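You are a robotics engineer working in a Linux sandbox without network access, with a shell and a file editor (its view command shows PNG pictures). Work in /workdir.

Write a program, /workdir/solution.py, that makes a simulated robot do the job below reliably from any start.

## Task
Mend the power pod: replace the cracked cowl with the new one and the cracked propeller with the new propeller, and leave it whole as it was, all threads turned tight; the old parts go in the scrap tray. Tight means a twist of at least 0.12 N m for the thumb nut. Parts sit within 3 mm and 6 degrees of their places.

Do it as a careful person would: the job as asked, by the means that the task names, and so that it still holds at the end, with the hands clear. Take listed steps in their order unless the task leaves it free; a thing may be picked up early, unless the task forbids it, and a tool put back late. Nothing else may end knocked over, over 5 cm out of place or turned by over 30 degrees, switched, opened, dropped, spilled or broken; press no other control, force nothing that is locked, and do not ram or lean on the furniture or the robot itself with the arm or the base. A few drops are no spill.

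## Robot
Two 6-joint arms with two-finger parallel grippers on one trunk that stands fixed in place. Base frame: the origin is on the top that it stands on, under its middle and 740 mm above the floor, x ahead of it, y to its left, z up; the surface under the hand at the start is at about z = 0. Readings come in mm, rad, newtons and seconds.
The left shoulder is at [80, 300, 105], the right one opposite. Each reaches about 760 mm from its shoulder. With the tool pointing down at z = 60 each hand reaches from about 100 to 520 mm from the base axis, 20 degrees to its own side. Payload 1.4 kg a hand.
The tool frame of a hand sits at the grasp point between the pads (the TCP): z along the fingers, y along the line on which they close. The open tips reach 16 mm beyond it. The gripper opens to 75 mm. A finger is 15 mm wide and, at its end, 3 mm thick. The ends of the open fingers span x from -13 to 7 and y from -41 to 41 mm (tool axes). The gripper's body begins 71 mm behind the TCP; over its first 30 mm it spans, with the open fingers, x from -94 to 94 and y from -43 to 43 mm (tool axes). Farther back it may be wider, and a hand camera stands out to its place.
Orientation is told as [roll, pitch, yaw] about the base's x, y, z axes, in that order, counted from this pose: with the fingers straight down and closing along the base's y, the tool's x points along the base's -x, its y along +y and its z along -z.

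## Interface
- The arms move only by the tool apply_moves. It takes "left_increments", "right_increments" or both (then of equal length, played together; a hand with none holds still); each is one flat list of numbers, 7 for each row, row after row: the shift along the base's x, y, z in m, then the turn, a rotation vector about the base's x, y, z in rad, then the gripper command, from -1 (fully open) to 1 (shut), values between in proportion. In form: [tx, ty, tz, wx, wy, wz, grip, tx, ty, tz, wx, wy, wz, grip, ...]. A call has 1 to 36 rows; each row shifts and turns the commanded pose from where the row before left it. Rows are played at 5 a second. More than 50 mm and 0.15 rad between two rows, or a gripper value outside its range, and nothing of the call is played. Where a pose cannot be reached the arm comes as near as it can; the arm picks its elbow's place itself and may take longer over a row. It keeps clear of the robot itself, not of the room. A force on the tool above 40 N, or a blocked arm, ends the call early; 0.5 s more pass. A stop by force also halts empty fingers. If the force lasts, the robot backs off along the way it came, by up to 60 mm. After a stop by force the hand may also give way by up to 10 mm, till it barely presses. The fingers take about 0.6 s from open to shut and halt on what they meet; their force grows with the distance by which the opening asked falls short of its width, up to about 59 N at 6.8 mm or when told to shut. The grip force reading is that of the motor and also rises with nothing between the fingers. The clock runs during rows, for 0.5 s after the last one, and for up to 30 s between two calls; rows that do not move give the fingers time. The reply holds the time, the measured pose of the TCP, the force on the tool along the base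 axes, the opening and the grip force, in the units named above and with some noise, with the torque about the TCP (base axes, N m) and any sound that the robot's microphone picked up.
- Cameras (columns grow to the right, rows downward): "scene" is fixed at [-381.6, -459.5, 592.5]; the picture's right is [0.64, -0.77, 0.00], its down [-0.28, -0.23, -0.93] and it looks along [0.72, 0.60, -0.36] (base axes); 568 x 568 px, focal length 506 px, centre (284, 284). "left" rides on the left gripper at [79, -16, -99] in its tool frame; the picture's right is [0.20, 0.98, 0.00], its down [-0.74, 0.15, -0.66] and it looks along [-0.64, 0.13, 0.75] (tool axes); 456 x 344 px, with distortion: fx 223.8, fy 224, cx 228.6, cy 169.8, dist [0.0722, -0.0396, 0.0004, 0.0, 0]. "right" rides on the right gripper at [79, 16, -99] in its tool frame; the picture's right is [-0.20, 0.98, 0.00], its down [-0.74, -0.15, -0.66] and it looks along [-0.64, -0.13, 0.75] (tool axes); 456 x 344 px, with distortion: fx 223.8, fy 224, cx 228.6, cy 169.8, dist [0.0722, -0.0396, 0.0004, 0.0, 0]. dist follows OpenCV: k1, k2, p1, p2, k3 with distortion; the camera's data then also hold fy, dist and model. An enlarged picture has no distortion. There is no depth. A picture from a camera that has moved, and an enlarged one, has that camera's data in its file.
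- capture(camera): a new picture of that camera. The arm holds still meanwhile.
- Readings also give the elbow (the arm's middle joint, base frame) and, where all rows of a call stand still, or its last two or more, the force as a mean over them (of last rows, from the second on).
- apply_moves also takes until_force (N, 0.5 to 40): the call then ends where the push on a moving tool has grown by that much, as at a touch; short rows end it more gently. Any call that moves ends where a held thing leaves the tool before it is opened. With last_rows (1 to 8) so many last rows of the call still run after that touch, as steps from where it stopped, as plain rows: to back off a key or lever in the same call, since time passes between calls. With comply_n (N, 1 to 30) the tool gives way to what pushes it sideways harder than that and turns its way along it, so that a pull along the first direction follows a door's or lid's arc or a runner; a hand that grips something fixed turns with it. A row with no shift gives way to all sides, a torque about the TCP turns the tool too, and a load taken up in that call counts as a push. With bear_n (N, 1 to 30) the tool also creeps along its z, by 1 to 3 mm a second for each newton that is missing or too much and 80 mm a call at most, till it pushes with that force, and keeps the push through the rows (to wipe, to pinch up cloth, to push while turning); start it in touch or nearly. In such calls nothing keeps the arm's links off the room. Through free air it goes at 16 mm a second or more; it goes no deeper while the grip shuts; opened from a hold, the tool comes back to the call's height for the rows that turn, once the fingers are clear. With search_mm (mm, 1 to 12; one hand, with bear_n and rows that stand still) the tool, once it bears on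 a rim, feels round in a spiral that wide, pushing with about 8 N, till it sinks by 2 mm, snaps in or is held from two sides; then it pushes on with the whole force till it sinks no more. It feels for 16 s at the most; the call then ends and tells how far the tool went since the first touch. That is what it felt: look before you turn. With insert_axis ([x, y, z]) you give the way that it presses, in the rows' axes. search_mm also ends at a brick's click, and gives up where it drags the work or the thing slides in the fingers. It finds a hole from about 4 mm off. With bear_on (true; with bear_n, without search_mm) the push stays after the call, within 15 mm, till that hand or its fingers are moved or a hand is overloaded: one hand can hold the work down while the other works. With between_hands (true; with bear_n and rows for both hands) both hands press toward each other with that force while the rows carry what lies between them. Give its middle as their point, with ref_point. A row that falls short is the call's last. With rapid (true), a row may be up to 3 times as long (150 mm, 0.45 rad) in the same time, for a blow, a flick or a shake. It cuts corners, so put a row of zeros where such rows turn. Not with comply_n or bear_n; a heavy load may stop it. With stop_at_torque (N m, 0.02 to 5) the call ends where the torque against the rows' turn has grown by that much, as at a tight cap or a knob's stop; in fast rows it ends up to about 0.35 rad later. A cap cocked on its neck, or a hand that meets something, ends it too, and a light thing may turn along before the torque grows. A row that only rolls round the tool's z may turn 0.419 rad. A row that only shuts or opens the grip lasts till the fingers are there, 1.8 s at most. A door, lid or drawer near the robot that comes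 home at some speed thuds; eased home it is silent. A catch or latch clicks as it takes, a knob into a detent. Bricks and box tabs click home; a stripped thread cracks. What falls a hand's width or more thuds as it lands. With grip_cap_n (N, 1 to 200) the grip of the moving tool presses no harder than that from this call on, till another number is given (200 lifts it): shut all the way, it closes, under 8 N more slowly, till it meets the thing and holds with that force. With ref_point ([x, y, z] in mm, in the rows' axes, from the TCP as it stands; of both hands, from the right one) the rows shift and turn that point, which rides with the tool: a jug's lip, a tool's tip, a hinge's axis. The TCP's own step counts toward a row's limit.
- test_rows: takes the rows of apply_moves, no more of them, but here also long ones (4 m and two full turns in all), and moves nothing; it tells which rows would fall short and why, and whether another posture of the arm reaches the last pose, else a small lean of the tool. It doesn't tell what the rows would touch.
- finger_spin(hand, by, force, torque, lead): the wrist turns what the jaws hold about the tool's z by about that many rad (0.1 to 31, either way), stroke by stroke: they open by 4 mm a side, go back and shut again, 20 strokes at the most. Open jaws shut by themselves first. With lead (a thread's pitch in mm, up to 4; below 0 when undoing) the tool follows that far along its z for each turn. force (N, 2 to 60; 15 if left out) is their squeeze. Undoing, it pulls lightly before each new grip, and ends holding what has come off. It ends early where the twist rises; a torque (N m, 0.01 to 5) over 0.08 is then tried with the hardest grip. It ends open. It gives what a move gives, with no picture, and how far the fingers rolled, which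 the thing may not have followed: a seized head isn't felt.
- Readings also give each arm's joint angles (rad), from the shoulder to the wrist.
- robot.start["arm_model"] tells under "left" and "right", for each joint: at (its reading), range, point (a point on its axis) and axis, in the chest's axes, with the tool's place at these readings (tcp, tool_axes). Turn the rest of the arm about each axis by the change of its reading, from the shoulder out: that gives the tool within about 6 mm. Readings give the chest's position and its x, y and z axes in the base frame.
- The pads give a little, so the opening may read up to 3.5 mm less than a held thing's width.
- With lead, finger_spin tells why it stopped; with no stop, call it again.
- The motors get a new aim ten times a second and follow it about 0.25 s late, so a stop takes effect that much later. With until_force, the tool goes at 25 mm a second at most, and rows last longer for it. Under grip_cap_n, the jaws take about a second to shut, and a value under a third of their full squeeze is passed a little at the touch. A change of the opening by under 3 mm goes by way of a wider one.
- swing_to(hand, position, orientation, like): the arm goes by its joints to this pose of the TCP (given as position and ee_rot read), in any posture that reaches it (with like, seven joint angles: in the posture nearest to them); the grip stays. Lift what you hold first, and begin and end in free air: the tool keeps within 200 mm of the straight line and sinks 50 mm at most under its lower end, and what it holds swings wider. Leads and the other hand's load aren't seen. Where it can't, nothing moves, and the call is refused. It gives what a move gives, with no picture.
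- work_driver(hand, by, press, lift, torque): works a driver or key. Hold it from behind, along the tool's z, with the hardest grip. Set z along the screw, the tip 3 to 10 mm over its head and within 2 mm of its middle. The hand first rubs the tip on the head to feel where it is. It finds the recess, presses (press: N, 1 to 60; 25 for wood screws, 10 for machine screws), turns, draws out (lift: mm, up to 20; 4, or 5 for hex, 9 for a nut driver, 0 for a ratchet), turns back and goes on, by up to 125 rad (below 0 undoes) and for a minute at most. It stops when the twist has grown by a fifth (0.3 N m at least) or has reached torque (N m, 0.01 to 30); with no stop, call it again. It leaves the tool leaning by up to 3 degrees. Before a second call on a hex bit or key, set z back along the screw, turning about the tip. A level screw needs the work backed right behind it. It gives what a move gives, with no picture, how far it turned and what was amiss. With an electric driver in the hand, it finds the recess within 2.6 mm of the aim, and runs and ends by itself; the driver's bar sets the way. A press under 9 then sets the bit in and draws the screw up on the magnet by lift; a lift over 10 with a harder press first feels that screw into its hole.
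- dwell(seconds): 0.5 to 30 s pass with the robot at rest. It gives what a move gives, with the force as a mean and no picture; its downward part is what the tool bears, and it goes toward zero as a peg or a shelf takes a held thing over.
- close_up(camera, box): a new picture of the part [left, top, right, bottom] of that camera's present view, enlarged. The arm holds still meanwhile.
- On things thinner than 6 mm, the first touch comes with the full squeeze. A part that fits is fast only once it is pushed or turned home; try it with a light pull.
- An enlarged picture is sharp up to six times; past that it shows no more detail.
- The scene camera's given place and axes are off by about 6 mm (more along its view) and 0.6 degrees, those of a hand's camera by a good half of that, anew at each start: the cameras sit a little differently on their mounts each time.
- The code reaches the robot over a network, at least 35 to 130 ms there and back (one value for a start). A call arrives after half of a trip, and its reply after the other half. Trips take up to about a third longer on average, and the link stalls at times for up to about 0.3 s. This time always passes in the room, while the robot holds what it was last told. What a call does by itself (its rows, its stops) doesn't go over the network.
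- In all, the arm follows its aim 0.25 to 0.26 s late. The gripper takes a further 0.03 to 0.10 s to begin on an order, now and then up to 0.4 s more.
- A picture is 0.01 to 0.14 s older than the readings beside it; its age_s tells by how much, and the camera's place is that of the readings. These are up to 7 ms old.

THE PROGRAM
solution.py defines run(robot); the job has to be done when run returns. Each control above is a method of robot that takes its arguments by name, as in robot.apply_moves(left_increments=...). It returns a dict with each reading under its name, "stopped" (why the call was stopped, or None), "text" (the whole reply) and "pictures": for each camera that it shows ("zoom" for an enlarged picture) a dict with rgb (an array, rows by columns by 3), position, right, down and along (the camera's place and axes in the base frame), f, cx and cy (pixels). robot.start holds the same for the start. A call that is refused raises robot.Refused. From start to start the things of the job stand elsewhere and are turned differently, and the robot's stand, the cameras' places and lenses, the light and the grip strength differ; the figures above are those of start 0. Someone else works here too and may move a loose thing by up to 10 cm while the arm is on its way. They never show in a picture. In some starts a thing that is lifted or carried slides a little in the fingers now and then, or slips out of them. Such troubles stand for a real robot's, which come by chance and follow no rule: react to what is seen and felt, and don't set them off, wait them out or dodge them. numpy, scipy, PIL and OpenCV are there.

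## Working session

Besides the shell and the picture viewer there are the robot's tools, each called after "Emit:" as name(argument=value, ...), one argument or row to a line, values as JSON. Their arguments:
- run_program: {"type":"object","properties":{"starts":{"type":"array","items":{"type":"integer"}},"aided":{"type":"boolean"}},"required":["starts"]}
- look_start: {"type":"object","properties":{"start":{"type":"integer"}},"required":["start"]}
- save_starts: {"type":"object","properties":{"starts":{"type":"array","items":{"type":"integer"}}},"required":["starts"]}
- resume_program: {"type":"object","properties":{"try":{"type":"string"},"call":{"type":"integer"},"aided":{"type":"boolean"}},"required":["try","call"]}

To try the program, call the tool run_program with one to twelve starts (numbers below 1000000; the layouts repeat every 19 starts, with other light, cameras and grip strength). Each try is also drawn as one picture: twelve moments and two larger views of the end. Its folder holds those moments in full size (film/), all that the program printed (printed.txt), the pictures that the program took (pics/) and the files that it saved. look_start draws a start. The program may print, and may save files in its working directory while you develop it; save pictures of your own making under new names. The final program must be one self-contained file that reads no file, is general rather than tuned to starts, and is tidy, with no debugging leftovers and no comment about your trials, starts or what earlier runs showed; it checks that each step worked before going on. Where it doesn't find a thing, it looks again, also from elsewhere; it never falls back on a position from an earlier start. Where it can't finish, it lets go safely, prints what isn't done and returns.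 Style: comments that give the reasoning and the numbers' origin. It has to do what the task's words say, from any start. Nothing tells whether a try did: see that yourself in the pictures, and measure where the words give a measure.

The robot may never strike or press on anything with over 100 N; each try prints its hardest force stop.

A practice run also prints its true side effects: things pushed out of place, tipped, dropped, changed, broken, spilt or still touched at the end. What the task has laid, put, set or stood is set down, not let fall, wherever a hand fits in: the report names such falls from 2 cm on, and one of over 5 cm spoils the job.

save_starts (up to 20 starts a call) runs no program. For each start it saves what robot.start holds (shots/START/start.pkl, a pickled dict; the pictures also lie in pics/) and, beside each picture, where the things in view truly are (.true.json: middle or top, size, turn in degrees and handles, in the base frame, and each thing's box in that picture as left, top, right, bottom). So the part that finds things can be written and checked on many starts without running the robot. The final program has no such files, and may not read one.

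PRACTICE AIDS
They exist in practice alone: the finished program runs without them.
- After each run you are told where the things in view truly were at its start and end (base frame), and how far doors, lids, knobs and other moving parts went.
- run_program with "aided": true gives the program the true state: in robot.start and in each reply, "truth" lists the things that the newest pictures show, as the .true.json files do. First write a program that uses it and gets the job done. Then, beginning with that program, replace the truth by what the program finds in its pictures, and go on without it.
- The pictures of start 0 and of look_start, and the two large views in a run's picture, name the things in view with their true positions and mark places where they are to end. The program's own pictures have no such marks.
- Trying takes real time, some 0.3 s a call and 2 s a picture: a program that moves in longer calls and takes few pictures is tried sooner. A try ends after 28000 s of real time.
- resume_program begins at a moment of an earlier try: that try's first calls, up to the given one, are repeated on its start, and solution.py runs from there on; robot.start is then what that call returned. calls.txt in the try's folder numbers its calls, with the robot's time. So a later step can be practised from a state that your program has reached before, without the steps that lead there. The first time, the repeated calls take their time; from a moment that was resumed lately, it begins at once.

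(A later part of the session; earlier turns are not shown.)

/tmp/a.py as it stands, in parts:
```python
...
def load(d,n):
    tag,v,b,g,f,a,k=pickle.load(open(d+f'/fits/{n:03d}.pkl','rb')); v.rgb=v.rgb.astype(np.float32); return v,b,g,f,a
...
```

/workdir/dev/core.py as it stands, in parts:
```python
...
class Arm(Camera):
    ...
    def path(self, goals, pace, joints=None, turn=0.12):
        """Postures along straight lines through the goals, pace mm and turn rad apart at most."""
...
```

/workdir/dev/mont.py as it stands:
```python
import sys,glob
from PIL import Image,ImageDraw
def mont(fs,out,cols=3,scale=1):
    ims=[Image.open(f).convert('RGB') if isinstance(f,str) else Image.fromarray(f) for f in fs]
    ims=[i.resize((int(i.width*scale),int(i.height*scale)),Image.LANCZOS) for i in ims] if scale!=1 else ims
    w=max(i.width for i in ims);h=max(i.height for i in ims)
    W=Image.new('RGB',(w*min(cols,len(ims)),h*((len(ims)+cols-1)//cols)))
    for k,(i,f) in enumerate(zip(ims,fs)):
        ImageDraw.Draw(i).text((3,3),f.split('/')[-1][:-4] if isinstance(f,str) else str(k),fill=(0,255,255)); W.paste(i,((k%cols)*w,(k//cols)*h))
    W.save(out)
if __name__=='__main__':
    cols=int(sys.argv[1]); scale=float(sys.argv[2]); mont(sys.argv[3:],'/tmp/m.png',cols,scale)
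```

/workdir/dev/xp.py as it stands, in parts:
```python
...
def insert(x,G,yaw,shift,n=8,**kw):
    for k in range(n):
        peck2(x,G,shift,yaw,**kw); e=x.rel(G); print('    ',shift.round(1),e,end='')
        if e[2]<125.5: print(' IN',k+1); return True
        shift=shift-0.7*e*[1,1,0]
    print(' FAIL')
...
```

Emit:
run_program(
  starts=[0,1,2,3,5,7,8,11],
  aided=true,
)

```text
start 0: the program ran to its end; ended at 793 s after 725 calls; force stops 0; side effects: none; picture: runs/037_start0/film.png
truly, at the start (base frame, mm): new cowl middle [375.0, 544.0, 26.0], turned -18.0 degrees; spinner backplate middle [367.0, 305.0, 95.0], turned -90.0 degrees; new propeller middle [254.0, 390.0, 20.0], turned -63.0 degrees; spinner cone middle [367.0, 305.0, 124.0], turned -90.0 degrees; cracked cowl middle [367.0, 305.0, 62.0], turned -90.0 degrees; cracked propeller middle [367.0, 305.0, 103.0], turned -90.0 degrees; scrap top [460.0, 107.0, 4.0], turned -91.0 degrees; red plug middle [434.0, -275.0, 6.0], turned -90.0 degrees; orange plug middle [430.0, -330.0, 6.0], turned -90.0 degrees; red plug middle [434.0, -215.0, 6.0], turned -90.0 degrees; red lead middle [313.0, -245.0, 3.0]; black plug middle [434.0, -160.0, 6.0], turned -90.0 degrees; propeller rest middle [254.0, 390.0, 12.0], turned -63.0 degrees; black lead middle [313.0, -130.0, 3.0]; scrap tray middle [460.0, 107.0, 15.0], turned -91.0 degrees; black plug middle [434.0, -100.0, 6.0], turned -90.0 degrees
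truly, at the end (base frame, mm): new cowl middle [368.0, 305.0, 62.0], turned -55.0 degrees; spinner backplate middle [95.0, 113.0, 4.0], turned -146.0 degrees; new propeller middle [254.0, 391.0, 20.0], turned -63.0 degrees; thick washer middle [226.0, 323.0, 3.0], turned 30.0 degrees; thumb nut middle [274.0, 149.0, 6.0], turned 29.0 degrees; spinner cone middle [237.0, 245.0, 25.0], turned -110.0 degrees; cracked cowl middle [397.0, 85.0, 30.0], turned -124.0 degrees; cracked propeller middle [460.0, 144.0, 9.0], turned -2.0 degrees; propeller rest middle [254.0, 391.0, 12.0], turned -63.0 degrees; red lead middle [313.0, -245.0, 3.0]; orange plug middle [430.0, -330.0, 6.0], turned -90.0 degrees; red plug middle [434.0, -275.0, 6.0], turned -90.0 degrees; red plug middle [434.0, -215.0, 6.0], turned -90.0 degrees; black lead middle [313.0, -130.0, 3.0]; black plug middle [434.0, -160.0, 6.0], turned -90.0 degrees; leaflet middle [625.0, 446.0, 133.0], turned -92.0 degrees
plan 0
Trouble with the thumb nut: the left hand was stopped (the held thing left the tool).
Trouble with the thumb nut: the left hand was stopped (stopped in row 18 (left hand): the held thing left the tool; the commanded pose is now the measured one).
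Trouble with the washer: the left hand was stopped (the held thing left the tool).
Trouble with the backplate: the left hand was stopped (the held thing left the tool).
Trouble with the backplate: the right hand does not reach [268. 177. 190.].
Trouble with the backplate: the backplate is nowhere to be seen.
Trouble with the backplate: the backplate is nowhere to be seen.
Trouble with the backplate: the backplate is nowhere to be seen.
Trouble with the backplate: the backplate is nowhere to be seen.
Stopped: the backplate could not be got on the pod

start 1: the program ran to its end; ended at 540 s after 407 calls; force stops 0; side effects: none; picture: runs/037_start1/film.png
truly, at the start (base frame, mm): new cowl middle [417.0, 441.0, 26.0], turned -155.0 degrees; spinner backplate middle [367.0, 305.0, 95.0], turned -90.0 degrees; new propeller middle [253.0, 534.0, 20.0], turned -77.0 degrees; spinner cone middle [367.0, 305.0, 124.0], turned -90.0 degrees; cracked cowl middle [367.0, 305.0, 62.0], turned -90.0 degrees; cracked propeller middle [367.0, 305.0, 103.0], turned -90.0 degrees; scrap top [483.0, 133.0, 4.0], turned -98.0 degrees; red plug middle [434.0, -275.0, 6.0], turned -90.0 degrees; orange plug middle [430.0, -330.0, 6.0], turned -90.0 degrees; red plug middle [434.0, -215.0, 6.0], turned -90.0 degrees; red lead middle [313.0, -245.0, 3.0]; black plug middle [434.0, -160.0, 6.0], turned -90.0 degrees; scrap tray middle [483.0, 133.0, 15.0], turned -98.0 degrees; black lead middle [313.0, -130.0, 3.0]; black plug middle [434.0, -100.0, 6.0], turned -90.0 degrees; leaflet middle [657.0, 460.0, 133.0], turned -93.0 degrees
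truly, at the end (base frame, mm): new cowl middle [313.0, 482.0, 29.0], turned -80.0 degrees; spinner backplate middle [454.0, 329.0, 4.0], turned 70.0 degrees; new propeller middle [253.0, 534.0, 20.0], turned -77.0 degrees; thick washer middle [257.0, 366.0, 3.0], turned -99.0 degrees; thumb nut middle [244.0, 302.0, 6.0], turned -105.0 degrees; spinner cone middle [271.0, 151.0, 25.0], turned -127.0 degrees; cracked cowl middle [415.0, 123.0, 30.0], turned -97.0 degrees; cracked propeller middle [487.0, 170.0, 9.0], turned 172.0 degrees; propeller rest middle [253.0, 534.0, 12.0], turned -77.0 degrees; red lead middle [313.0, -245.0, 3.0]; orange plug middle [430.0, -330.0, 6.0], turned -90.0 degrees; red plug middle [434.0, -275.0, 6.0], turned -90.0 degrees; red plug middle [434.0, -215.0, 6.0], turned -90.0 degrees; black lead middle [313.0, -130.0, 3.0]; black plug middle [434.0, -160.0, 6.0], turned -90.0 degrees; black plug middle [434.0, -100.0, 6.0], turned -90.0 degrees
plan 3
Trouble with the backplate: the left hand was stopped (the held thing left the tool).
Trouble with the cracked cowl: the left hand was stopped (the held thing left the tool).
Trouble with the new cowl: the left hand was stopped (the held thing left the tool).
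Trouble with the new cowl: the right hand does not reach [263. 172. 190.].
Trouble with the new cowl: the new cowl is nowhere to be seen.
Trouble with the new cowl: the new cowl is nowhere to be seen.
Trouble with the new cowl: the new cowl is nowhere to be seen.
Stopped: the new cowl could not be got on the pod

start 2: the program ran to its end; ended at 631 s after 410 calls; force stops 0; side effects: none; picture: runs/037_start2/film.png
truly, at the start (base frame, mm): new cowl middle [313.0, 605.0, 26.0], turned -71.0 degrees; spinner backplate middle [367.0, 305.0, 95.0], turned -90.0 degrees; new propeller middle [430.0, 502.0, 20.0], turned -90.0 degrees; spinner cone middle [367.0, 305.0, 124.0], turned -90.0 degrees; cracked cowl middle [367.0, 305.0, 62.0], turned -90.0 degrees; cracked propeller middle [367.0, 305.0, 103.0], turned -90.0 degrees; scrap top [373.0, 104.0, 4.0], turned -97.0 degrees; red plug middle [434.0, -275.0, 6.0], turned -90.0 degrees; orange plug middle [430.0, -330.0, 6.0], turned -90.0 degrees; red plug middle [434.0, -215.0, 6.0], turned -90.0 degrees; red lead middle [313.0, -245.0, 3.0]; black plug middle [434.0, -160.0, 6.0], turned -90.0 degrees; black lead middle [313.0, -130.0, 3.0]; scrap tray middle [373.0, 104.0, 15.0], turned -97.0 degrees; black plug middle [434.0, -100.0, 6.0], turned -90.0 degrees; propeller rest middle [430.0, 502.0, 12.0], turned -90.0 degrees
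truly, at the end (base frame, mm): new cowl middle [367.0, 305.0, 62.0], turned -122.0 degrees; spinner backplate middle [367.0, 305.0, 95.0], turned -89.0 degrees; new propeller middle [367.0, 305.0, 103.0], turned -88.0 degrees; thick washer middle [367.0, 305.0, 111.0], turned -157.0 degrees; thumb nut middle [367.0, 305.0, 119.0], turned -40.0 degrees; spinner cone middle [367.0, 305.0, 124.0], turned -90.0 degrees; cracked cowl middle [299.0, 86.0, 30.0], turned -133.0 degrees; cracked propeller middle [372.0, 137.0, 9.0], turned 174.0 degrees; scrap top [373.0, 100.0, 4.0], turned -96.0 degrees; red plug middle [434.0, -275.0, 6.0], turned -90.0 degrees; orange plug middle [430.0, -330.0, 6.0], turned -90.0 degrees; red plug middle [434.0, -215.0, 6.0], turned -90.0 degrees; red lead middle [313.0, -245.0, 3.0]; black plug middle [434.0, -160.0, 6.0], turned -90.0 degrees; black lead middle [313.0, -130.0, 3.0]; black plug middle [434.0, -100.0, 6.0], turned -90.0 degrees
plan 0
Trouble with the thumb nut: the left hand was stopped (the held thing left the tool).
Trouble with the washer: the left hand was stopped (the held thing left the tool).
Trouble with the backplate: the left hand was stopped (the held thing left the tool).
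Trouble with the backplate: the left hand was stopped (the held thing left the tool).
Trouble with the washer: the left hand was stopped (the held thing left the tool).

start 3: the program ran to its end; ended at 861 s after 576 calls; force stops 0; side effects: none; picture: runs/037_start3/film.png
truly, at the start (base frame, mm): new cowl middle [409.0, 413.0, 26.0], turned -55.0 degrees; spinner backplate middle [367.0, 305.0, 95.0], turned -90.0 degrees; new propeller middle [357.0, 554.0, 20.0], turned -128.0 degrees; spinner cone middle [367.0, 305.0, 124.0], turned -90.0 degrees; cracked cowl middle [367.0, 305.0, 62.0], turned -90.0 degrees; cracked propeller middle [367.0, 305.0, 103.0], turned -90.0 degrees; scrap top [402.0, 112.0, 4.0], turned -113.0 degrees; red plug middle [434.0, -275.0, 6.0], turned -90.0 degrees; orange plug middle [430.0, -330.0, 6.0], turned -90.0 degrees; red plug middle [434.0, -215.0, 6.0], turned -90.0 degrees; red lead middle [313.0, -245.0, 3.0]; black plug middle [434.0, -160.0, 6.0], turned -90.0 degrees; scrap tray middle [402.0, 112.0, 15.0], turned -113.0 degrees; black lead middle [313.0, -130.0, 3.0]; black plug middle [434.0, -100.0, 6.0], turned -90.0 degrees; leaflet middle [624.0, 468.0, 133.0], turned -89.0 degrees
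truly, at the end (base frame, mm): 
plan 3
Trouble with the backplate: the left hand was stopped (the held thing left the tool).
Trouble with the cracked cowl: the left hand was stopped (the held thing left the tool).
Trouble with the new cowl: the left hand was stopped (the held thing left the tool).
Trouble with the new propeller: the left hand was stopped (the held thing left the tool).
Trouble with the new propeller: the new propeller is nowhere to be seen.
Trouble with the new propeller: the new propeller is nowhere to be seen.
Trouble with the new propeller: the new propeller is nowhere to be seen.
Trouble with the new propeller: the fingers came down on the new propeller.
Stopped: the new propeller could not be got on the pod

start 5: the program ran to its end; ended at 504 s after 339 calls; force stops 0; side effects: none; picture: runs/037_start5/film.png
truly, at the start (base frame, mm): new cowl middle [229.0, 68.0, 26.0], turned -41.0 degrees; spinner backplate middle [317.0, 55.0, 95.0], turned -90.0 degrees; new propeller middle [232.0, 280.0, 20.0], turned -73.0 degrees; spinner cone middle [317.0, 55.0, 124.0], turned -90.0 degrees; cracked cowl middle [317.0, 55.0, 62.0], turned -90.0 degrees; cracked propeller middle [317.0, 55.0, 103.0], turned -90.0 degrees; black plug middle [384.0, -350.0, 6.0], turned -90.0 degrees; leaflet middle [532.0, 209.0, 133.0], turned -99.0 degrees; black plug middle [384.0, -410.0, 6.0], turned -90.0 degrees; scrap tray middle [261.0, -240.0, 15.0], turned -93.0 degrees; propeller rest middle [232.0, 280.0, 12.0], turned -73.0 degrees; black lead middle [263.0, -380.0, 3.0]; red plug middle [384.0, -465.0, 6.0], turned -90.0 degrees; red plug middle [384.0, -525.0, 6.0], turned -90.0 degrees; red lead middle [263.0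, -495.0, 3.0]
truly, at the end (base frame, mm): new cowl middle [317.0, 55.0, 62.0], turned -10.0 degrees; spinner backplate middle [317.0, 55.0, 95.0], turned -135.0 degrees; new propeller middle [317.0, 55.0, 103.0], turned 90.0 degrees; thick washer middle [317.0, 56.0, 111.0], turned 171.0 degrees; thumb nut middle [384.0, 17.0, 6.0], turned -71.0 degrees; spinner cone middle [183.0, 163.0, 25.0], turned -94.0 degrees; cracked cowl middle [316.0, -266.0, 30.0], turned -137.0 degrees; cracked propeller middle [258.0, -211.0, 9.0], turned 178.0 degrees; black lead middle [263.0, -380.0, 3.0]; propeller rest middle [233.0, 281.0, 12.0], turned -73.0 degrees; red lead middle [263.0, -495.0, 3.0]; black plug middle [384.0, -410.0, 6.0], turned -90.0 degrees; black plug middle [384.0, -350.0, 6.0], turned -90.0 degrees; scrap tray middle [261.0, -243.0, 15.0], turned -93.0 degrees; red plug middle [384.0, -465.0, 6.0], turned -90.0 degrees; red plug middle [384.0, -525.0, 6.0], turned -90.0 degrees
plan 0
Trouble with the thumb nut: the left hand was stopped (the held thing left the tool).
Trouble with the washer: the left hand was stopped (the held thing left the tool).
Trouble with the backplate: the left hand was stopped (the held thing left the tool).
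Trouble with the backplate: the left hand was stopped (the held thing left the tool).
Trouble with the washer: the fingers did not close on the washer.
Trouble with the washer: the fingers did not close on the washer.
Trouble with the washer: the right hand was stopped (the held thing left the tool).
Trouble with the thumb nut: the left hand has no way to get the thumb nut on the pod.
Trouble with the thumb nut: the left hand has no way to get the thumb nut on the pod.
Trouble with the thumb nut: the left hand has no way to get the thumb nut on the pod.
Trouble with the thumb nut: the left hand has no way to get the thumb nut on the pod.
Trouble with the thumb nut: the left hand has no way to get the thumb nut on the pod.
Stopped: the thumb nut could not be got on the pod

start 7: the program ran to its end; ended at 431 s after 268 calls; force stops 0; side effects: none; picture: runs/037_start7/film.png
truly, at the start (base frame, mm): new cowl middle [429.0, 411.0, 26.0], turned -46.0 degrees; spinner backplate middle [367.0, 305.0, 95.0], turned -90.0 degrees; new propeller middle [213.0, 448.0, 20.0], turned -101.0 degrees; spinner cone middle [367.0, 305.0, 124.0], turned -90.0 degrees; cracked cowl middle [367.0, 305.0, 62.0], turned -90.0 degrees; cracked propeller middle [367.0, 305.0, 103.0], turned -90.0 degrees; scrap top [337.0, 127.0, 4.0], turned -115.0 degrees; red plug middle [434.0, -275.0, 6.0], turned -90.0 degrees; orange plug middle [430.0, -330.0, 6.0], turned -90.0 degrees; red plug middle [434.0, -215.0, 6.0], turned -90.0 degrees; red lead middle [313.0, -245.0, 3.0]; black plug middle [434.0, -160.0, 6.0], turned -90.0 degrees; scrap tray middle [337.0, 127.0, 15.0], turned -115.0 degrees; black lead middle [313.0, -130.0, 3.0]; black plug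 middle [434.0, -100.0, 6.0], turned -90.0 degrees; propeller rest middle [213.0, 448.0, 12.0], turned -101.0 degrees
truly, at the end (base frame, mm): new cowl middle [367.0, 304.0, 62.0], turned -62.0 degrees; spinner backplate middle [367.0, 305.0, 95.0], turned -174.0 degrees; new propeller middle [213.0, 447.0, 20.0], turned -99.0 degrees; thick washer middle [285.0, 432.0, 3.0], turned -161.0 degrees; thumb nut middle [270.0, 301.0, 6.0], turned -57.0 degrees; spinner cone middle [256.0, 364.0, 25.0], turned -97.0 degrees; cracked cowl middle [325.0, 110.0, 30.0], turned -127.0 degrees; cracked propeller middle [349.0, 162.0, 9.0], turned -24.0 degrees; red plug middle [434.0, -275.0, 6.0], turned -90.0 degrees; orange plug middle [430.0, -330.0, 6.0], turned -90.0 degrees; red plug middle [434.0, -215.0, 6.0], turned -90.0 degrees; red lead middle [313.0, -245.0, 3.0]; black plug middle [434.0, -160.0, 6.0], turned -90.0 degrees; propeller rest middle [212.0, 447.0, 12.0], turned -101.0 degrees; black lead middle [313.0, -130.0, 3.0]; black plug middle [434.0, -100.0, 6.0], turned -90.0 degrees
plan 1
Trouble with the cone: the left hand was stopped (the held thing left the tool).
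Trouble with the cracked propeller: the left hand was stopped (the held thing left the tool).
Trouble with the cracked cowl: the left hand was stopped (the held thing left the tool).
Trouble with the new propeller: the left hand was stopped (the held thing left the tool).
Trouble with the new propeller: the left hand has no way to get the new propeller on the pod.
Trouble with the new propeller: the left hand has no way to get the new propeller on the pod.
Trouble with the new propeller: the left hand has no way to get the new propeller on the pod.
Trouble with the new propeller: the left hand has no way to get the new propeller on the pod.
Stopped: the new propeller could not be got on the pod

start 8: the program ran to its end; ended at 552 s after 416 calls; force stops 0; side effects: none; picture: runs/037_start8/film.png
truly, at the start (base frame, mm): new cowl middle [369.0, 439.0, 26.0], turned 21.0 degrees; spinner backplate middle [367.0, 305.0, 95.0], turned -90.0 degrees; new propeller middle [211.0, 425.0, 20.0], turned -65.0 degrees; spinner cone middle [367.0, 305.0, 124.0], turned -90.0 degrees; cracked cowl middle [367.0, 305.0, 62.0], turned -90.0 degrees; cracked propeller middle [367.0, 305.0, 103.0], turned -90.0 degrees; scrap top [329.0, 125.0, 4.0], turned -87.0 degrees; red plug middle [434.0, -275.0, 6.0], turned -90.0 degrees; orange plug middle [430.0, -330.0, 6.0], turned -90.0 degrees; red plug middle [434.0, -215.0, 6.0], turned -90.0 degrees; red lead middle [313.0, -245.0, 3.0]; black plug middle [434.0, -160.0, 6.0], turned -90.0 degrees; black lead middle [313.0, -130.0, 3.0]; propeller rest middle [211.0, 425.0, 12.0], turned -65.0 degrees; black plug middle [434.0, -100.0, 6.0], turned -90.0 degrees; wiring chart middle [699.0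, -435.0, 173.0], turned -90.0 degrees
truly, at the end (base frame, mm): new cowl middle [367.0, 305.0, 62.0], turned -3.0 degrees; spinner backplate middle [367.0, 305.0, 95.0], turned -159.0 degrees; new propeller middle [367.0, 305.0, 103.0], turned -91.0 degrees; thick washer middle [367.0, 304.0, 111.0], turned 122.0 degrees; thumb nut middle [506.0, 380.0, 10.0], turned 120.0 degrees; spinner cone middle [243.0, 261.0, 25.0], turned -84.0 degrees; cracked cowl middle [322.0, 103.0, 30.0], turned -128.0 degrees; cracked propeller middle [323.0, 162.0, 9.0], turned -177.0 degrees; scrap top [329.0, 125.0, 4.0], turned -87.0 degrees; propeller rest middle [208.0, 424.0, 12.0], turned -65.0 degrees; red lead middle [313.0, -245.0, 3.0]; orange plug middle [430.0, -330.0, 6.0], turned -90.0 degrees; red plug middle [434.0, -275.0, 6.0], turned -90.0 degrees; red plug middle [434.0, -215.0, 6.0], turned -90.0 degrees; black lead middle [313.0, -130.0, 3.0]; scrap tray middle [329.0, 125.0, 15.0], turned -87.0 degrees
plan 0
Trouble with the thumb nut: the left hand was stopped (the held thing left the tool).
Trouble with the thumb nut: the thumb nut is nowhere to be seen.
Trouble with the washer: the left hand was stopped (the held thing left the tool).
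Trouble with the backplate: the left hand was stopped (the held thing left the tool).
Trouble with the backplate: the left hand was stopped (the held thing left the tool).
Trouble with the washer: the left hand was stopped (the held thing left the tool).
Trouble with the thumb nut: the left hand has no way to get the thumb nut on the pod.
Trouble with the thumb nut: the left hand has no way to get the thumb nut on the pod.
Trouble with the thumb nut: the left hand has no way to get the thumb nut on the pod.
Trouble with the thumb nut: the left hand has no way to get the thumb nut on the pod.
Trouble with the thumb nut: the left hand has no way to get the thumb nut on the pod.
Stopped: the thumb nut could not be got on the pod

start 11: the program ran to its end; ended at 893 s after 599 calls; force stops 1, the hardest at 40 N; side effects: pp prop old was dropped, not set down; picture: runs/037_start11/film.png
truly, at the start (base frame, mm): new cowl middle [421.0, 177.0, 26.0], turned 29.0 degrees; spinner backplate middle [317.0, 55.0, 95.0], turned -90.0 degrees; new propeller middle [169.0, 185.0, 20.0], turned -82.0 degrees; spinner cone middle [317.0, 55.0, 124.0], turned -90.0 degrees; cracked cowl middle [317.0, 55.0, 62.0], turned -90.0 degrees; cracked propeller middle [317.0, 55.0, 103.0], turned -90.0 degrees; scrap top [412.0, -228.0, 4.0], turned -87.0 degrees; black plug middle [384.0, -350.0, 6.0], turned -90.0 degrees; scrap tray middle [412.0, -228.0, 15.0], turned -87.0 degrees; black plug middle [384.0, -410.0, 6.0], turned -90.0 degrees; black lead middle [263.0, -380.0, 3.0]; red plug middle [384.0, -465.0, 6.0], turned -90.0 degrees; red plug middle [384.0, -525.0, 6.0], turned -90.0 degrees; leaflet middle [616.0, 135.0, 133.0], turned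 -90.0 degrees; red lead middle [263.0, -495.0, 3.0]; propeller rest middle [169.0, 185.0, 12.0], turned -82.0 degrees
truly, at the end (base frame, mm): new cowl middle [317.0, 55.0, 62.0], turned 1.0 degrees; spinner backplate middle [317.0, 55.0, 95.0], turned -89.0 degrees; new propeller middle [316.0, 55.0, 103.0], turned -90.0 degrees; thick washer middle [317.0, 55.0, 111.0], turned -92.0 degrees; thumb nut middle [317.0, 55.0, 119.0], turned 155.0 degrees; spinner cone middle [317.0, 55.0, 124.0], turned -90.0 degrees; cracked cowl middle [345.0, -212.0, 30.0], turned -128.0 degrees; cracked propeller middle [414.0, -267.0, 9.0], turned -176.0 degrees; scrap top [412.0, -228.0, 4.0], turned -87.0 degrees; black lead middle [263.0, -380.0, 3.0]; red lead middle [263.0, -495.0, 3.0]; black plug middle [384.0, -410.0, 6.0], turned -90.0 degrees; black plug middle [384.0, -350.0, 6.0], turned -90.0 degrees; red plug middle [384.0, -465.0, 6.0], turned -90.0 degrees; red plug middle [384.0, -525.0, 6.0], turned -90.0 degrees; propeller rest middle [169.0, 185.0, 12.0], turned -81.0 degrees
plan 2
Trouble with the washer: the left hand was stopped (the held thing left the tool).
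Trouble with the cracked propeller: the right hand was stopped (the held thing left the tool).
Trouble with the cracked propeller: the right hand was stopped (stopped in row 19 (right hand): the force on the tool passed its limit at 40 N (the readings are from after the stop); the commanded pose is now the measured one).
Trouble with the cracked propeller: the right hand has no way to get the cracked propeller in the scrap tray.
Trouble with the cracked propeller: the right hand has no way to get the cracked propeller in the scrap tray.
Trouble with the cracked propeller: the right hand has no way to get the cracked propeller in the scrap tray.
Trouble with the new propeller: the left hand was stopped (the held thing left the tool).
Trouble with the cone: the left hand was stopped (the held thing left the tool).
```

```bash
cd /workdir/runs; sed -n '/STEP 1 /,/STEP 2/p' 037_start0/log.txt | grep -v "unscrew\|shares" | cut -c1-190 | head -40; echo ......; sed -n '/STEP 7/,$p' 037_start0/log.txt | grep -v "shares" | cut -c1-170 | head -64
```

```text
[42 50s] STEP 1 thumb nut on the table real 104
[42 50s] STROKE [64. 12.]
[44 54s]   fit 16 pod 0.82/367 [366.7 306.5  -0. ] [-0.  -0.1  0.7] d [ 0.2  0.9 -0. ]
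[45 56s]     mv go_to_nut/move/push 6 [364.  304.  130.6] [ -0.1 -11.8   1.1] F [ 2.1 -0.5  0.8] Tz -0.05 gap 36.6 0.2  
[102 193s] INJECTED DROP thumb nut
[104 195s] TROUBLE the left hand was stopped (the held thing left the tool)
[104 195s] RECOVER
[105 196s]     mv recover/grip 1 [364.9 303.1 152. ] [ -2.4 -12.8  65. ] F [ 0.6 -0.9 -0.9] Tz 0.0 gap 0.0 40.5  
[106 197s]     mv recover/grip 1 [365.  302.5 151.7] [ -2.3 -12.7  64.6] F [-0.8  0.4 -0.2] Tz 0.01 gap 37.2 0.1  
[107 200s]     mv is_on_pod/aimed_at/travel 13 [347.9 321.6 196.4] [ -0.1 -17.4   1.5] F [-0.4  0.  -0.3] Tz 0.07 gap 74.9 0.0  
[108 200s]   fit 17 ex left thumb nut 0.62/66 [366.9 305.6 119.8] [ 0.1 -0.2  0.5] d [0.4 0.1 5.8]
[108 200s]    -> [366.9 305.6 119.8] [0.  0.  0.5] TRUE [367.0, 305.0] z[120.0, 131.0] yaw -76.0 tilt 0
[108 200s] STROKE [64. 12.]
[110 202s]   fit 18 pod 0.63/289 [366.5 304.7   0. ] [ 0.  -0.1  0.4] d [-0.  -0.9  0. ]
[111 204s]     mv go_to_nut/move/push 6 [364.9 306.3 131.2] [ -0.3 -11.6   0.9] F [ 1.8 -0.5  0.6] Tz 0.0 gap 36.9 0.1  
[114 212s] TROUBLE the left hand was stopped (stopped in row 18 (left hand): the held thing left the tool; the commanded pose is now the measured one)
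[114 212s] RECOVER
[115 213s]     mv recover/grip 1 [384.  314.2 137.1] [ -0.6 -17.4  39.5] F [0.6 0.3 1.1] Tz 0.06 gap 29.9 0.0  
[115 213s] STROKE [64. 12.]
[117 216s]   fit 19 pod 0.64/303 [366.5 305.7   0.1] [-0.  -0.   0.5] d [0.  0.1 0.1]
[118 218s]     mv go_to_nut/move/push 6 [366.2 303.6 134.7] [ -0.  -11.9   0.9] F [ 0.9 -0.1  0.9] Tz 0.0 gap 37.1 0.0  
[161 324s]     mv set_down/travel 20 [267.  148.5 136.8] [ -0.6 -12.1 -35.8] F [ 0.5 -0.1  0.5] Tz 0.0 gap 19.1 58.7  
[162 324s]   fit 20 hold 0.76/72 [269.7 145.6 115.1] [ -0.7  -2.7 -99.6] d [ 1.7 -1.9 -3.5]
[162 324s]    grasp [ 3.7 -0.3 18. ] [11.4  3.2 63.6] room [266.3 147.3 118.5] [ -0.7  -2.7 -99.6] TRUE [269.0, 148.0] z[114.0, 126.0] yaw 29.0 tilt 3
[163 324s]   free True [270.4 147.2] on the table
[164 326s]     mv set_down/move/push 9 [271.5 146.5  29.3] [  1.9 -11.8 -36.5] F [ 0.9  0.  -0.6] Tz 0.01 gap 19.1 59.1  
[165 328s]     mv set_down/touch_down/push 5 [272.7 146.3  22.7] [  1.9 -12.  -36.3] F [1.  0.5 5.7] Tz -0.02 gap 19.1 59.4  
[166 329s]     mv set_down/release/push 4 [272.9 145.9  22.8] [  1.8 -11.9 -36.5] F [-1.8  0.4  0.3] Tz 0.05 gap 19.1 59.1  
[167 330s]     mv set_down/release/grip 1 [274.1 145.8  22.3] [  1.8 -12.2 -36.4] F [-0.5 -1.   0.8] Tz 0.01 gap 32.3 0.1  
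[168 332s]     mv release/move/push 6 [274.6 145.9  49.4] [  1.8 -11.8 -36.5] F [ 0.3  0.1 -1.7] Tz 0.03 gap 32.3 0.1  
[169 332s]   fit 21 ex left thumb nut 0.74/77 [273.7 145.4   2.6] [  0.1   0.1 -99.6] d [ 0.6 -0.7 -1.8]
[169 332s]    -> [273.7 145.4   2.6] [  0.    0.  -99.6] TRUE [274.0, 149.0] z[0.0, 11.0] yaw 29.0 tilt 0
[169 332s] STEP 2 washer on the table real 513
......
[265 467s] STEP 7 backplate on the pod real 737
[269 467s] PLAN backplate on the pod [189.2 135.4  17.7] [ -0.  -12.  -51.9]
[270 472s]     mv fetch/approach/travel 20 [186.5 135.8  53.1] [  0.1 -12.7 -52. ] F [-0.5 -0.3  1.1] Tz -0.01 gap 62.1 0.0  
[271 472s]   fit 44 ex left backplate 0.06/6 [175.9 130.7  -3. ] [  0.   -0.  132.3] d [-14.6  -3.   -3. ]
[271 472s]    -> None TRUE [127.0, 121.0] z[0.0, 8.0] yaw -144.0 tilt 0
[272 475s]     mv outlooks/aimed_at/travel 10 [176.2 182.5 195. ] [  0.3 -23.1 -51.6] F [ 0.5 -0.1  0.8] Tz 0.0 gap 75.0 0.1  
[273 475s]   likely left backplate [array([386., 148.]), array([412., 150.]), array([344., 310.]), array([ 33., -49.])]
[274 475s]   fit 45 ex left backplate 0.18/18 [387.7 137.4   7.6] [ -0.1   0.1 101.6] d [  1.3 -10.8   7.6]
[274 475s]    -> None TRUE [95.0, 113.0] z[0.0, 8.0] yaw -146.0 tilt 0
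[275 475s]   fit 46 ex left backplate 0.21/14 [399.8 135.1  -0.6] [-0.1 -0.  69.2] d [-12.  -15.2  -0.6]
[275 475s]    -> None TRUE [95.0, 113.0] z[0.0, 8.0] yaw -146.0 tilt 0
[276 475s]   fit 47 ex left backplate 0.19/11 [339.1 312.5 -10.2] [ 0.  -0.  91.5] d [ -5.    2.7 -10.2]
[276 475s]    -> None TRUE [95.0, 113.0] z[0.0, 8.0] yaw -146.0 tilt 0
[277 475s]   fit 48 ex left backplate 0.32/12 [ 23.9 -40.4  -9. ] [-0.  -0.   8.7] d [-9.1  8.1 -9. ]
[277 475s]    -> None TRUE [95.0, 113.0] z[0.0, 8.0] yaw -146.0 tilt 0
[278 475s]   likely scene backplate [array([434., -96.]), array([ 430., -157.]), array([ 205., -251.]), array([ 594., -224.])]
[279 475s]   fit 49 ex scene backplate 0.16/16 [ 436.8 -109.9   -4.7] [ 0.1 -0.  92.4] d [  2.9 -13.5  -4.7]
[279 475s]    -> None TRUE [95.0, 113.0] z[0.0, 8.0] yaw -146.0 tilt 0
[280 475s]   fit 50 ex scene backplate 0.26/28 [ 422.3 -157.3  -12.6] [  0.1   0.  100.1] d [ -7.3  -0.5 -12.6]
[280 475s]    -> None TRUE [95.0, 113.0] z[0.0, 8.0] yaw -146.0 tilt 0
[281 475s]   fit 51 ex scene backplate 0.17/18 [ 206.7 -230.3    5.2] [0.  0.  1.3] d [ 1.9 20.5  5.2]
[281 475s]    -> None TRUE [95.0, 113.0] z[0.0, 8.0] yaw -146.0 tilt 0
[282 475s]   fit 52 ex scene backplate 0.17/18 [ 597.4 -241.7   -2.4] [ 0.   0.1 99.3] d [  3.6 -18.   -2.4]
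[282 475s]    -> None TRUE [95.0, 113.0] z[0.0, 8.0] yaw -146.0 tilt 0
[283 478s]     mv outlooks/aimed_at/travel 8 [213.6 257.  192.4] [ -0.2 -19.5 -21.4] F [-0.7 -1.1 -1.6] Tz 0.08 gap 75.0 0.1  
[284 478s]   likely left backplate [array([380., 150.]), array([340., 308.]), array([450., 147.]), array([501., 149.])]
[285 478s]   fit 53 ex left backplate 0.23/24 [368.4 163.9 -10.1] [ -0.1   0.1 107.4] d [-12.   14.  -10.1]
[285 478s]    -> None TRUE [95.0, 113.0] z[0.0, 8.0] yaw -146.0 tilt 0
[286 478s]   fit 54 ex left backplate 0.19/5 [347.3 314.5   6.3] [-0.   0.  91.1] d [7.1 6.6 6.3]
[286 478s]    -> None TRUE [95.0, 113.0] z[0.0, 8.0] yaw -146.0 tilt 0
[287 478s]   fit 55 ex left backplate 0.19/16 [458.9 147.4   6.5] [ 0.1 -0.  82.9] d [8.5 0.6 6.5]
[287 478s]    -> None TRUE [95.0, 113.0] z[0.0, 8.0] yaw -146.0 tilt 0
[288 478s]   fit 56 ex left backplate 0.18/19 [508.3 136.9  12.4] [ 0.  -0.1 94.8] d [  7.2 -12.   12.4]
[288 478s]    -> None TRUE [95.0, 113.0] z[0.0, 8.0] yaw -146.0 tilt 0
[289 481s]     mv outlooks/aimed_at/travel 9 [174.2 110.4 195.9] [ -0.1 -17.2 -64.5] F [-0.1  1.3 -0.9] Tz -0.08 gap 75.0 0.1  
[290 481s]   likely left backplate [array([47.,  1.]), array([386., 146.]), array([411., 148.]), array([462., 143.])]
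[291 481s]   fit 57 ex left backplate 0.12/10 [33.2 -5.4  1.7] [ 0.1 -0.1 10.6] d [-14.2  -6.6   1.7]
[291 481s]    -> None TRUE [95.0, 113.0] z[0.0, 8.0] yaw -146.0 tilt 0
[292 481s]   fit 58 ex left backplate 0.21/18 [392.1 152.4  -1.8] [  0.1   0.1 100.7] d [ 6.3  5.9 -1.8]
[292 481s]    -> None TRUE [95.0, 113.0] z[0.0, 8.0] yaw -146.0 tilt 0
[293 481s]   fit 59 ex left backplate 0.23/16 [404.  151.8  -8.2] [-0.   0.1 72.1] d [-7.3  3.9 -8.2]
[293 481s]    -> None TRUE [95.0, 113.0] z[0.0, 8.0] yaw -146.0 tilt 0
[294 481s]   fit 60 ex left backplate 0.15/13 [450.5 151.4   1. ] [-0.1 -0.  90.8] d [-11.    8.2   1. ]
[294 481s]    -> None TRUE [95.0, 113.0] z[0.0, 8.0] yaw -146.0 tilt 0
[295 485s]     mv outlooks/aimed_at/travel 11 [248.6 275.3 194.8] [ -0.3 -17.9 -10.6] F [ 0.  -0.3  0.6] Tz 0.05 gap 75.0 0.1  
[296 485s]   likely left backplate [array([380., 149.]), array([406., 151.]), array([335., 307.]), array([432., 147.])]
[297 485s]   fit 61 ex left backplate 0.21/22 [369.6 157.4 -14.7] [ -0.   -0.  102.6] d [-10.5   8.4 -14.7]
[297 485s]    -> None TRUE [95.0, 113.0] z[0.0, 8.0] yaw -146.0 tilt 0
[298 485s]   fit 62 ex left backplate 0.25/19 [397.4 149.   -9.7] [ 0.  -0.  72.1] d [-8.8 -1.5 -9.7]
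[298 485s]    -> None TRUE [95.0, 113.0] z[0.0, 8.0] yaw -146.0 tilt 0
[299 485s]   fit 63 ex left backplate 0.33/8 [347.3 289.8   7.2] [ 0.  -0.  90.8] d [ 12.  -17.4   7.2]
[299 485s]    -> None TRUE [95.0, 113.0] z[0.0, 8.0] yaw -146.0 tilt 0
[300 485s]   fit 64 ex left backplate 0.19/18 [445.3 163.3   7.5] [ 0.   0.  70.7] d [13.4 16.2  7.5]
[300 485s]    -> None TRUE [95.0, 113.0] z[0.0, 8.0] yaw -146.0 tilt 0
[301 488s]     mv outlooks/aimed_at/travel 10 [280.6  95.4 191.9] [  0.1 -16.9 -46.3] F [-1.8  1.3 -1.5] Tz -0.06 gap 75.0 0.2  
[302 488s]   likely left backplate [array([380., 148.]), array([406., 150.]), array([447., 144.]), array([498., 148.])]
[303 488s]   fit 65 ex left backplate 0.22/23 [378.7 156.5   4.7] [ 0.  -0.  98.3] d [-1.3  8.1  4.7]
[303 488s]    -> None TRUE [95.0, 113.0] z[0.0, 8.0] yaw -146.0 tilt 0
[304 488s]   fit 66 ex left backplate 0.15/14 [408.2 135.6   7.3] [-0.1 -0.  82.8] d [  2.2 -14.3   7.3]
[304 488s]    -> None TRUE [95.0, 113.0] z[0.0, 8.0] yaw -146.0 tilt 0
[305 488s]   fit 67 ex left backplate 0.17/16 [464.6 154.5  10.7] [ 0.1  0.1 81.8] d [17.7 10.1 10.7]
[305 488s]    -> None TRUE [95.0, 113.0] z[0.0, 8.0] yaw -146.0 tilt 0
[306 488s]   fit 68 ex left backplate 0.21/21 [506.8 154.    8.5] [-0.1  0.  94.8] d [9.1 6.  8.5]
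[306 488s]    -> None TRUE [95.0, 113.0] z[0.0, 8.0] yaw -146.0 tilt 0
```

```bash
cd /workdir/runs; sed -n '/STEP 3/,/STEP 4/p' 037_start11/log.txt | grep -v "shares\| cal \|calibrate" | cut -c1-200 | tail -42; grep -h "grip 1" 03[7]_start*/log.txt | awk '{for(i=1;i<=NF;i++) if($i=="gap" && $(i+2)>30) print FILENAME, $(i+2)}' | sort | uniq -c | sort -k2 -n | awk '{print $2}' | sed -n '1p;$p'
```

```text
[233 354s]   likely right cracked propeller [array([ 518., -448.]), array([ 554., -343.]), array([ 503., -534.]), array([ 418., -261.])]
[234 354s]   fit 91 ex right cracked propeller 0.53/89 [ 479.9 -483.1  -21.1] [  0.1  -0.  176.6] d [-38.4 -34.6 -21.1]
[234 354s]    -> None TRUE [414.0, -267.0] z[4.0, 13.0] yaw -176.0 tilt 0
[235 354s]   fit 92 ex right cracked propeller 0.46/96 [ 584.9 -321.1  -30. ] [  -0.1    0.  -100.2] d [ 31.   21.8 -30. ]
[235 354s]    -> None TRUE [414.0, -267.0] z[4.0, 13.0] yaw -176.0 tilt 0
[236 354s]   fit 93 ex right cracked propeller 0.53/87 [ 500.7 -498.6  -43.4] [  -0.     0.  -171.8] d [ -2.2  35.1 -43.4]
[236 354s]    -> None TRUE [414.0, -267.0] z[4.0, 13.0] yaw -176.0 tilt 0
[237 354s]   fit 94 ex right cracked propeller 0.60/96 [ 470.5 -316.5   -3. ] [  0.1  -0.1 170.5] d [ 53.  -55.7  -3. ]
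[237 354s]    -> [ 467.8 -316.     0. ] [  0.    0.  170.5] TRUE [414.0, -267.0] z[4.0, 13.0] yaw -176.0 tilt 0
[237 354s] TROUBLE the right hand has no way to get the cracked propeller in the scrap tray
[237 354s] PLAN cracked propeller in the scrap tray None
[237 354s] RECOVER
[238 360s]     mv recover/grip 1 [ 294.7 -264.4  194.5] [ 0.  -5.  11.6] F [ 2.  -0.5  1. ] Tz 0.01 gap 74.8 0.0  {'stops so far': '1, the hardest at 40 N'}
[238 360s] TROUBLE the right hand has no way to get the cracked propeller in the scrap tray
[238 360s] PLAN cracked propeller in the scrap tray None
[238 360s] RECOVER
[239 360s]     mv recover/grip 1 [ 294.7 -264.4  194.5] [ 0.  -5.  11.6] F [0.9 0.1 0.8] Tz 0.01 gap 74.8 0.2  {'stops so far': '1, the hardest at 40 N'}
[239 360s] TROUBLE the right hand has no way to get the cracked propeller in the scrap tray
[239 360s] PLAN cracked propeller in the scrap tray None
[239 360s] TROUBLE the cracked propeller could not be got in the scrap tray
[239 360s] STEP 3 backplate on the table real 651
[240 363s]     mv use/withdraw/travel 8 [ 250.3 -389.4  196.4] [ -0.2  -7.2 -24. ] F [1.8 0.  0.2] Tz 0.07 gap 74.8 0.1  {'stops so far': '1, the hardest at 40 N'}
[241 363s] PLAN backplate on the table [320.2  55.7 108.5] [  0.   -8.  -43.2]
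[242 367s]     mv fetch/approach/travel 19 [321.4  57.  141.2] [  0.1  -8.  -42.9] F [-0.8  1.6 -0.1] Tz -0.01 gap 62.0 0.0  {'stops so far': '1, the hardest at 40 N'}
[243 367s]   fit 95 pod 0.82/305 [321.4  54.7   0.2] [-0.   0.  -0.1] d [0.1 0.  0.2]
[244 369s]     mv fetch/move/push 5 [320.5  56.  114.1] [  0.1  -7.6 -42.8] F [1.1 0.4 1.4] Tz -0.05 gap 62.0 0.0  {'stops so far': '1, the hardest at 40 N'}
[245 370s]     mv settle/move/push 3 [319.2  55.8 105.9] [ -0.   -7.6 -43.4] F [ 1.9 -1.3  0.2] Tz 0.0 gap 62.0 0.1  {'stops so far': '1, the hardest at 40 N'}
[246 372s]     mv settle/move/push 3 [320.4  55.6 107.5] [ -0.   -8.1 -43.3] F [-0.1 -0.1  0.9] Tz -0.01 gap 62.0 0.0  {'stops so far': '1, the hardest at 40 N'}
[247 373s]     mv fetch/grip 1 [319.9  55.1 108.2] [ -0.   -8.2 -43.4] F [ 0.9 -1.   0.4] Tz -0.02 gap 44.6 55.0  {'stops so far': '1, the hardest at 40 N'}
[248 375s]     mv fetch/lift/push 9 [320.8  55.7 154.4] [ -0.   -9.1 -43.2] F [-2.1  1.1 -1.5] Tz -0.03 gap 44.6 54.9  {'stops so far': '1, the hardest at 40 N'}
[250 380s]     mv set_down/travel 21 [261.4 417.6 131.9] [ 0.1 -7.4 29.7] F [0.9 2.4 1.3] Tz -0.02 gap 44.6 55.1  {'stops so far': '1, the hardest at 40 N'}
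[251 380s]   fit 96 hold 0.93/88 [263.  418.5 115.8] [ 0.9 -0.1 73. ] d [0.7 0.3 1.1]
[251 380s]    grasp [-0.4  0.2 17.8] [ -5.9   5.4 -43.5] room [263.8 419.1 114.7] [ 0.9 -0.1 73. ] TRUE [264.0, 420.0] z[114.0, 124.0] yaw -17.0 tilt 1
[252 380s]   free True [263.5 417.6] on the table
[253 383s]     mv set_down/move/push 9 [261.3 415.6  28.4] [-0.2 -8.5 30.1] F [-2.2  0.3 -0.2] Tz -0.03 gap 44.6 55.0  {'stops so far': '1, the hardest at 40 N'}
[254 384s]     mv set_down/touch_down/push 5 [261.6 415.8  18.1] [-0.2 -8.5 30.1] F [-0.8  0.5  4.9] Tz 0.01 gap 44.6 54.9  {'stops so far': '1, the hardest at 40 N'}
[255 386s]     mv set_down/release/push 3 [261.5 416.1  18.5] [-0.2 -8.7 30.1] F [1.4 0.9 1.7] Tz 0.0 gap 44.6 55.3  {'stops so far': '1, the hardest at 40 N'}
[256 386s]     mv set_down/release/grip 1 [262.7 413.1  18.5] [-0.7 -8.7 30.2] F [1.1 0.6 1.6] Tz -0.01 gap 56.6 0.0  {'stops so far': '1, the hardest at 40 N'}
[257 388s]     mv release/move/push 6 [261.  417.   44.5] [-0.3 -8.5 30.3] F [ 0.6  0.6 -0.8] Tz 0.04 gap 56.6 0.1  {'stops so far': '1, the hardest at 40 N'}
[258 388s]   fit 97 ex left backplate 0.96/98 [262.3 417.4   0.6] [ 0.5 -0.8 73.4] d [-1.9 -0.3 -0.4]
[258 388s]    -> [262.3 417.4   0.6] [ 0.   0.  73.4] TRUE [264.0, 415.0] z[0.0, 8.0] yaw -17.0 tilt 0
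[258 388s] STEP 4 cracked cowl in the scrap tray real 691
-
-
```

```bash
cd /workdir/runs/037_start0; python3 - <<'EOF'
import json,glob,sys
sys.path.insert(0,'/workdir/dev')
from mont import mont
fs=[f for f in sorted(glob.glob('pics/*_left.json'))]
for f in fs[:16]: print(f,json.load(open(f))['position'])
EOF
grep -n "capture" calls.txt | head -20 | tr '\n' ';'
```

```text
pics/000_left.json [320.2, 281.5, 218.9]
pics/041_left.json [152.3, 269.0, 239.8]
pics/196_left.json [199.1, 208.8, 228.3]
pics/220_left.json [160.0, 305.4, 274.5]
pics/238_left.json [369.1, 112.2, 213.4]
pics/257_left.json [139.5, 221.6, 226.8]
pics/264_left.json [112.6, 276.8, 261.8]
pics/279_left.json [317.9, 143.0, 236.8]
pics/312_left.json [115.6, 276.4, 262.1]
pics/323_left.json [121.9, 291.6, 268.0]
pics/329_left.json [142.9, 217.0, 276.2]
pics/335_left.json [154.3, 287.2, 274.5]
pics/341_left.json [218.7, 177.0, 272.7]
pics/347_left.json [280.4, 274.1, 277.1]
pics/351_left.json [295.7, 160.5, 262.7]
pics/357_left.json [106.8, 319.7, 262.3]
1:1 0.1 s capture;17:17 24.1 s capture;19:19 24.3 s capture;22:22 26.8 s capture;36:36 42.1 s capture;163:163 324.1 s capture;186:186 351.3 s capture;191:191 351.9 s capture;204:204 369.7 s capture;221:221 395.3 s capture;228:228 404.4 s capture;242:242 425.2 s capture;273:273 474.7 s capture;278:278 475.4 s capture;284:284 478.2 s capture;290:290 481.3 s capture;296:296 484.7 s capture;302:302 488.0 s capture;308:308 491.0 s capture;312:312 493.7 s capture;
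```

```bash
cd /workdir/runs/037_start0/pics; python3 ../../../dev/mont.py 3 0.9 312_left.png 329_left.png 31[0-1]_zoom.png 31[5-9]_scene.png 2>/dev/null || ls 31*
```

```text
(no output)
```

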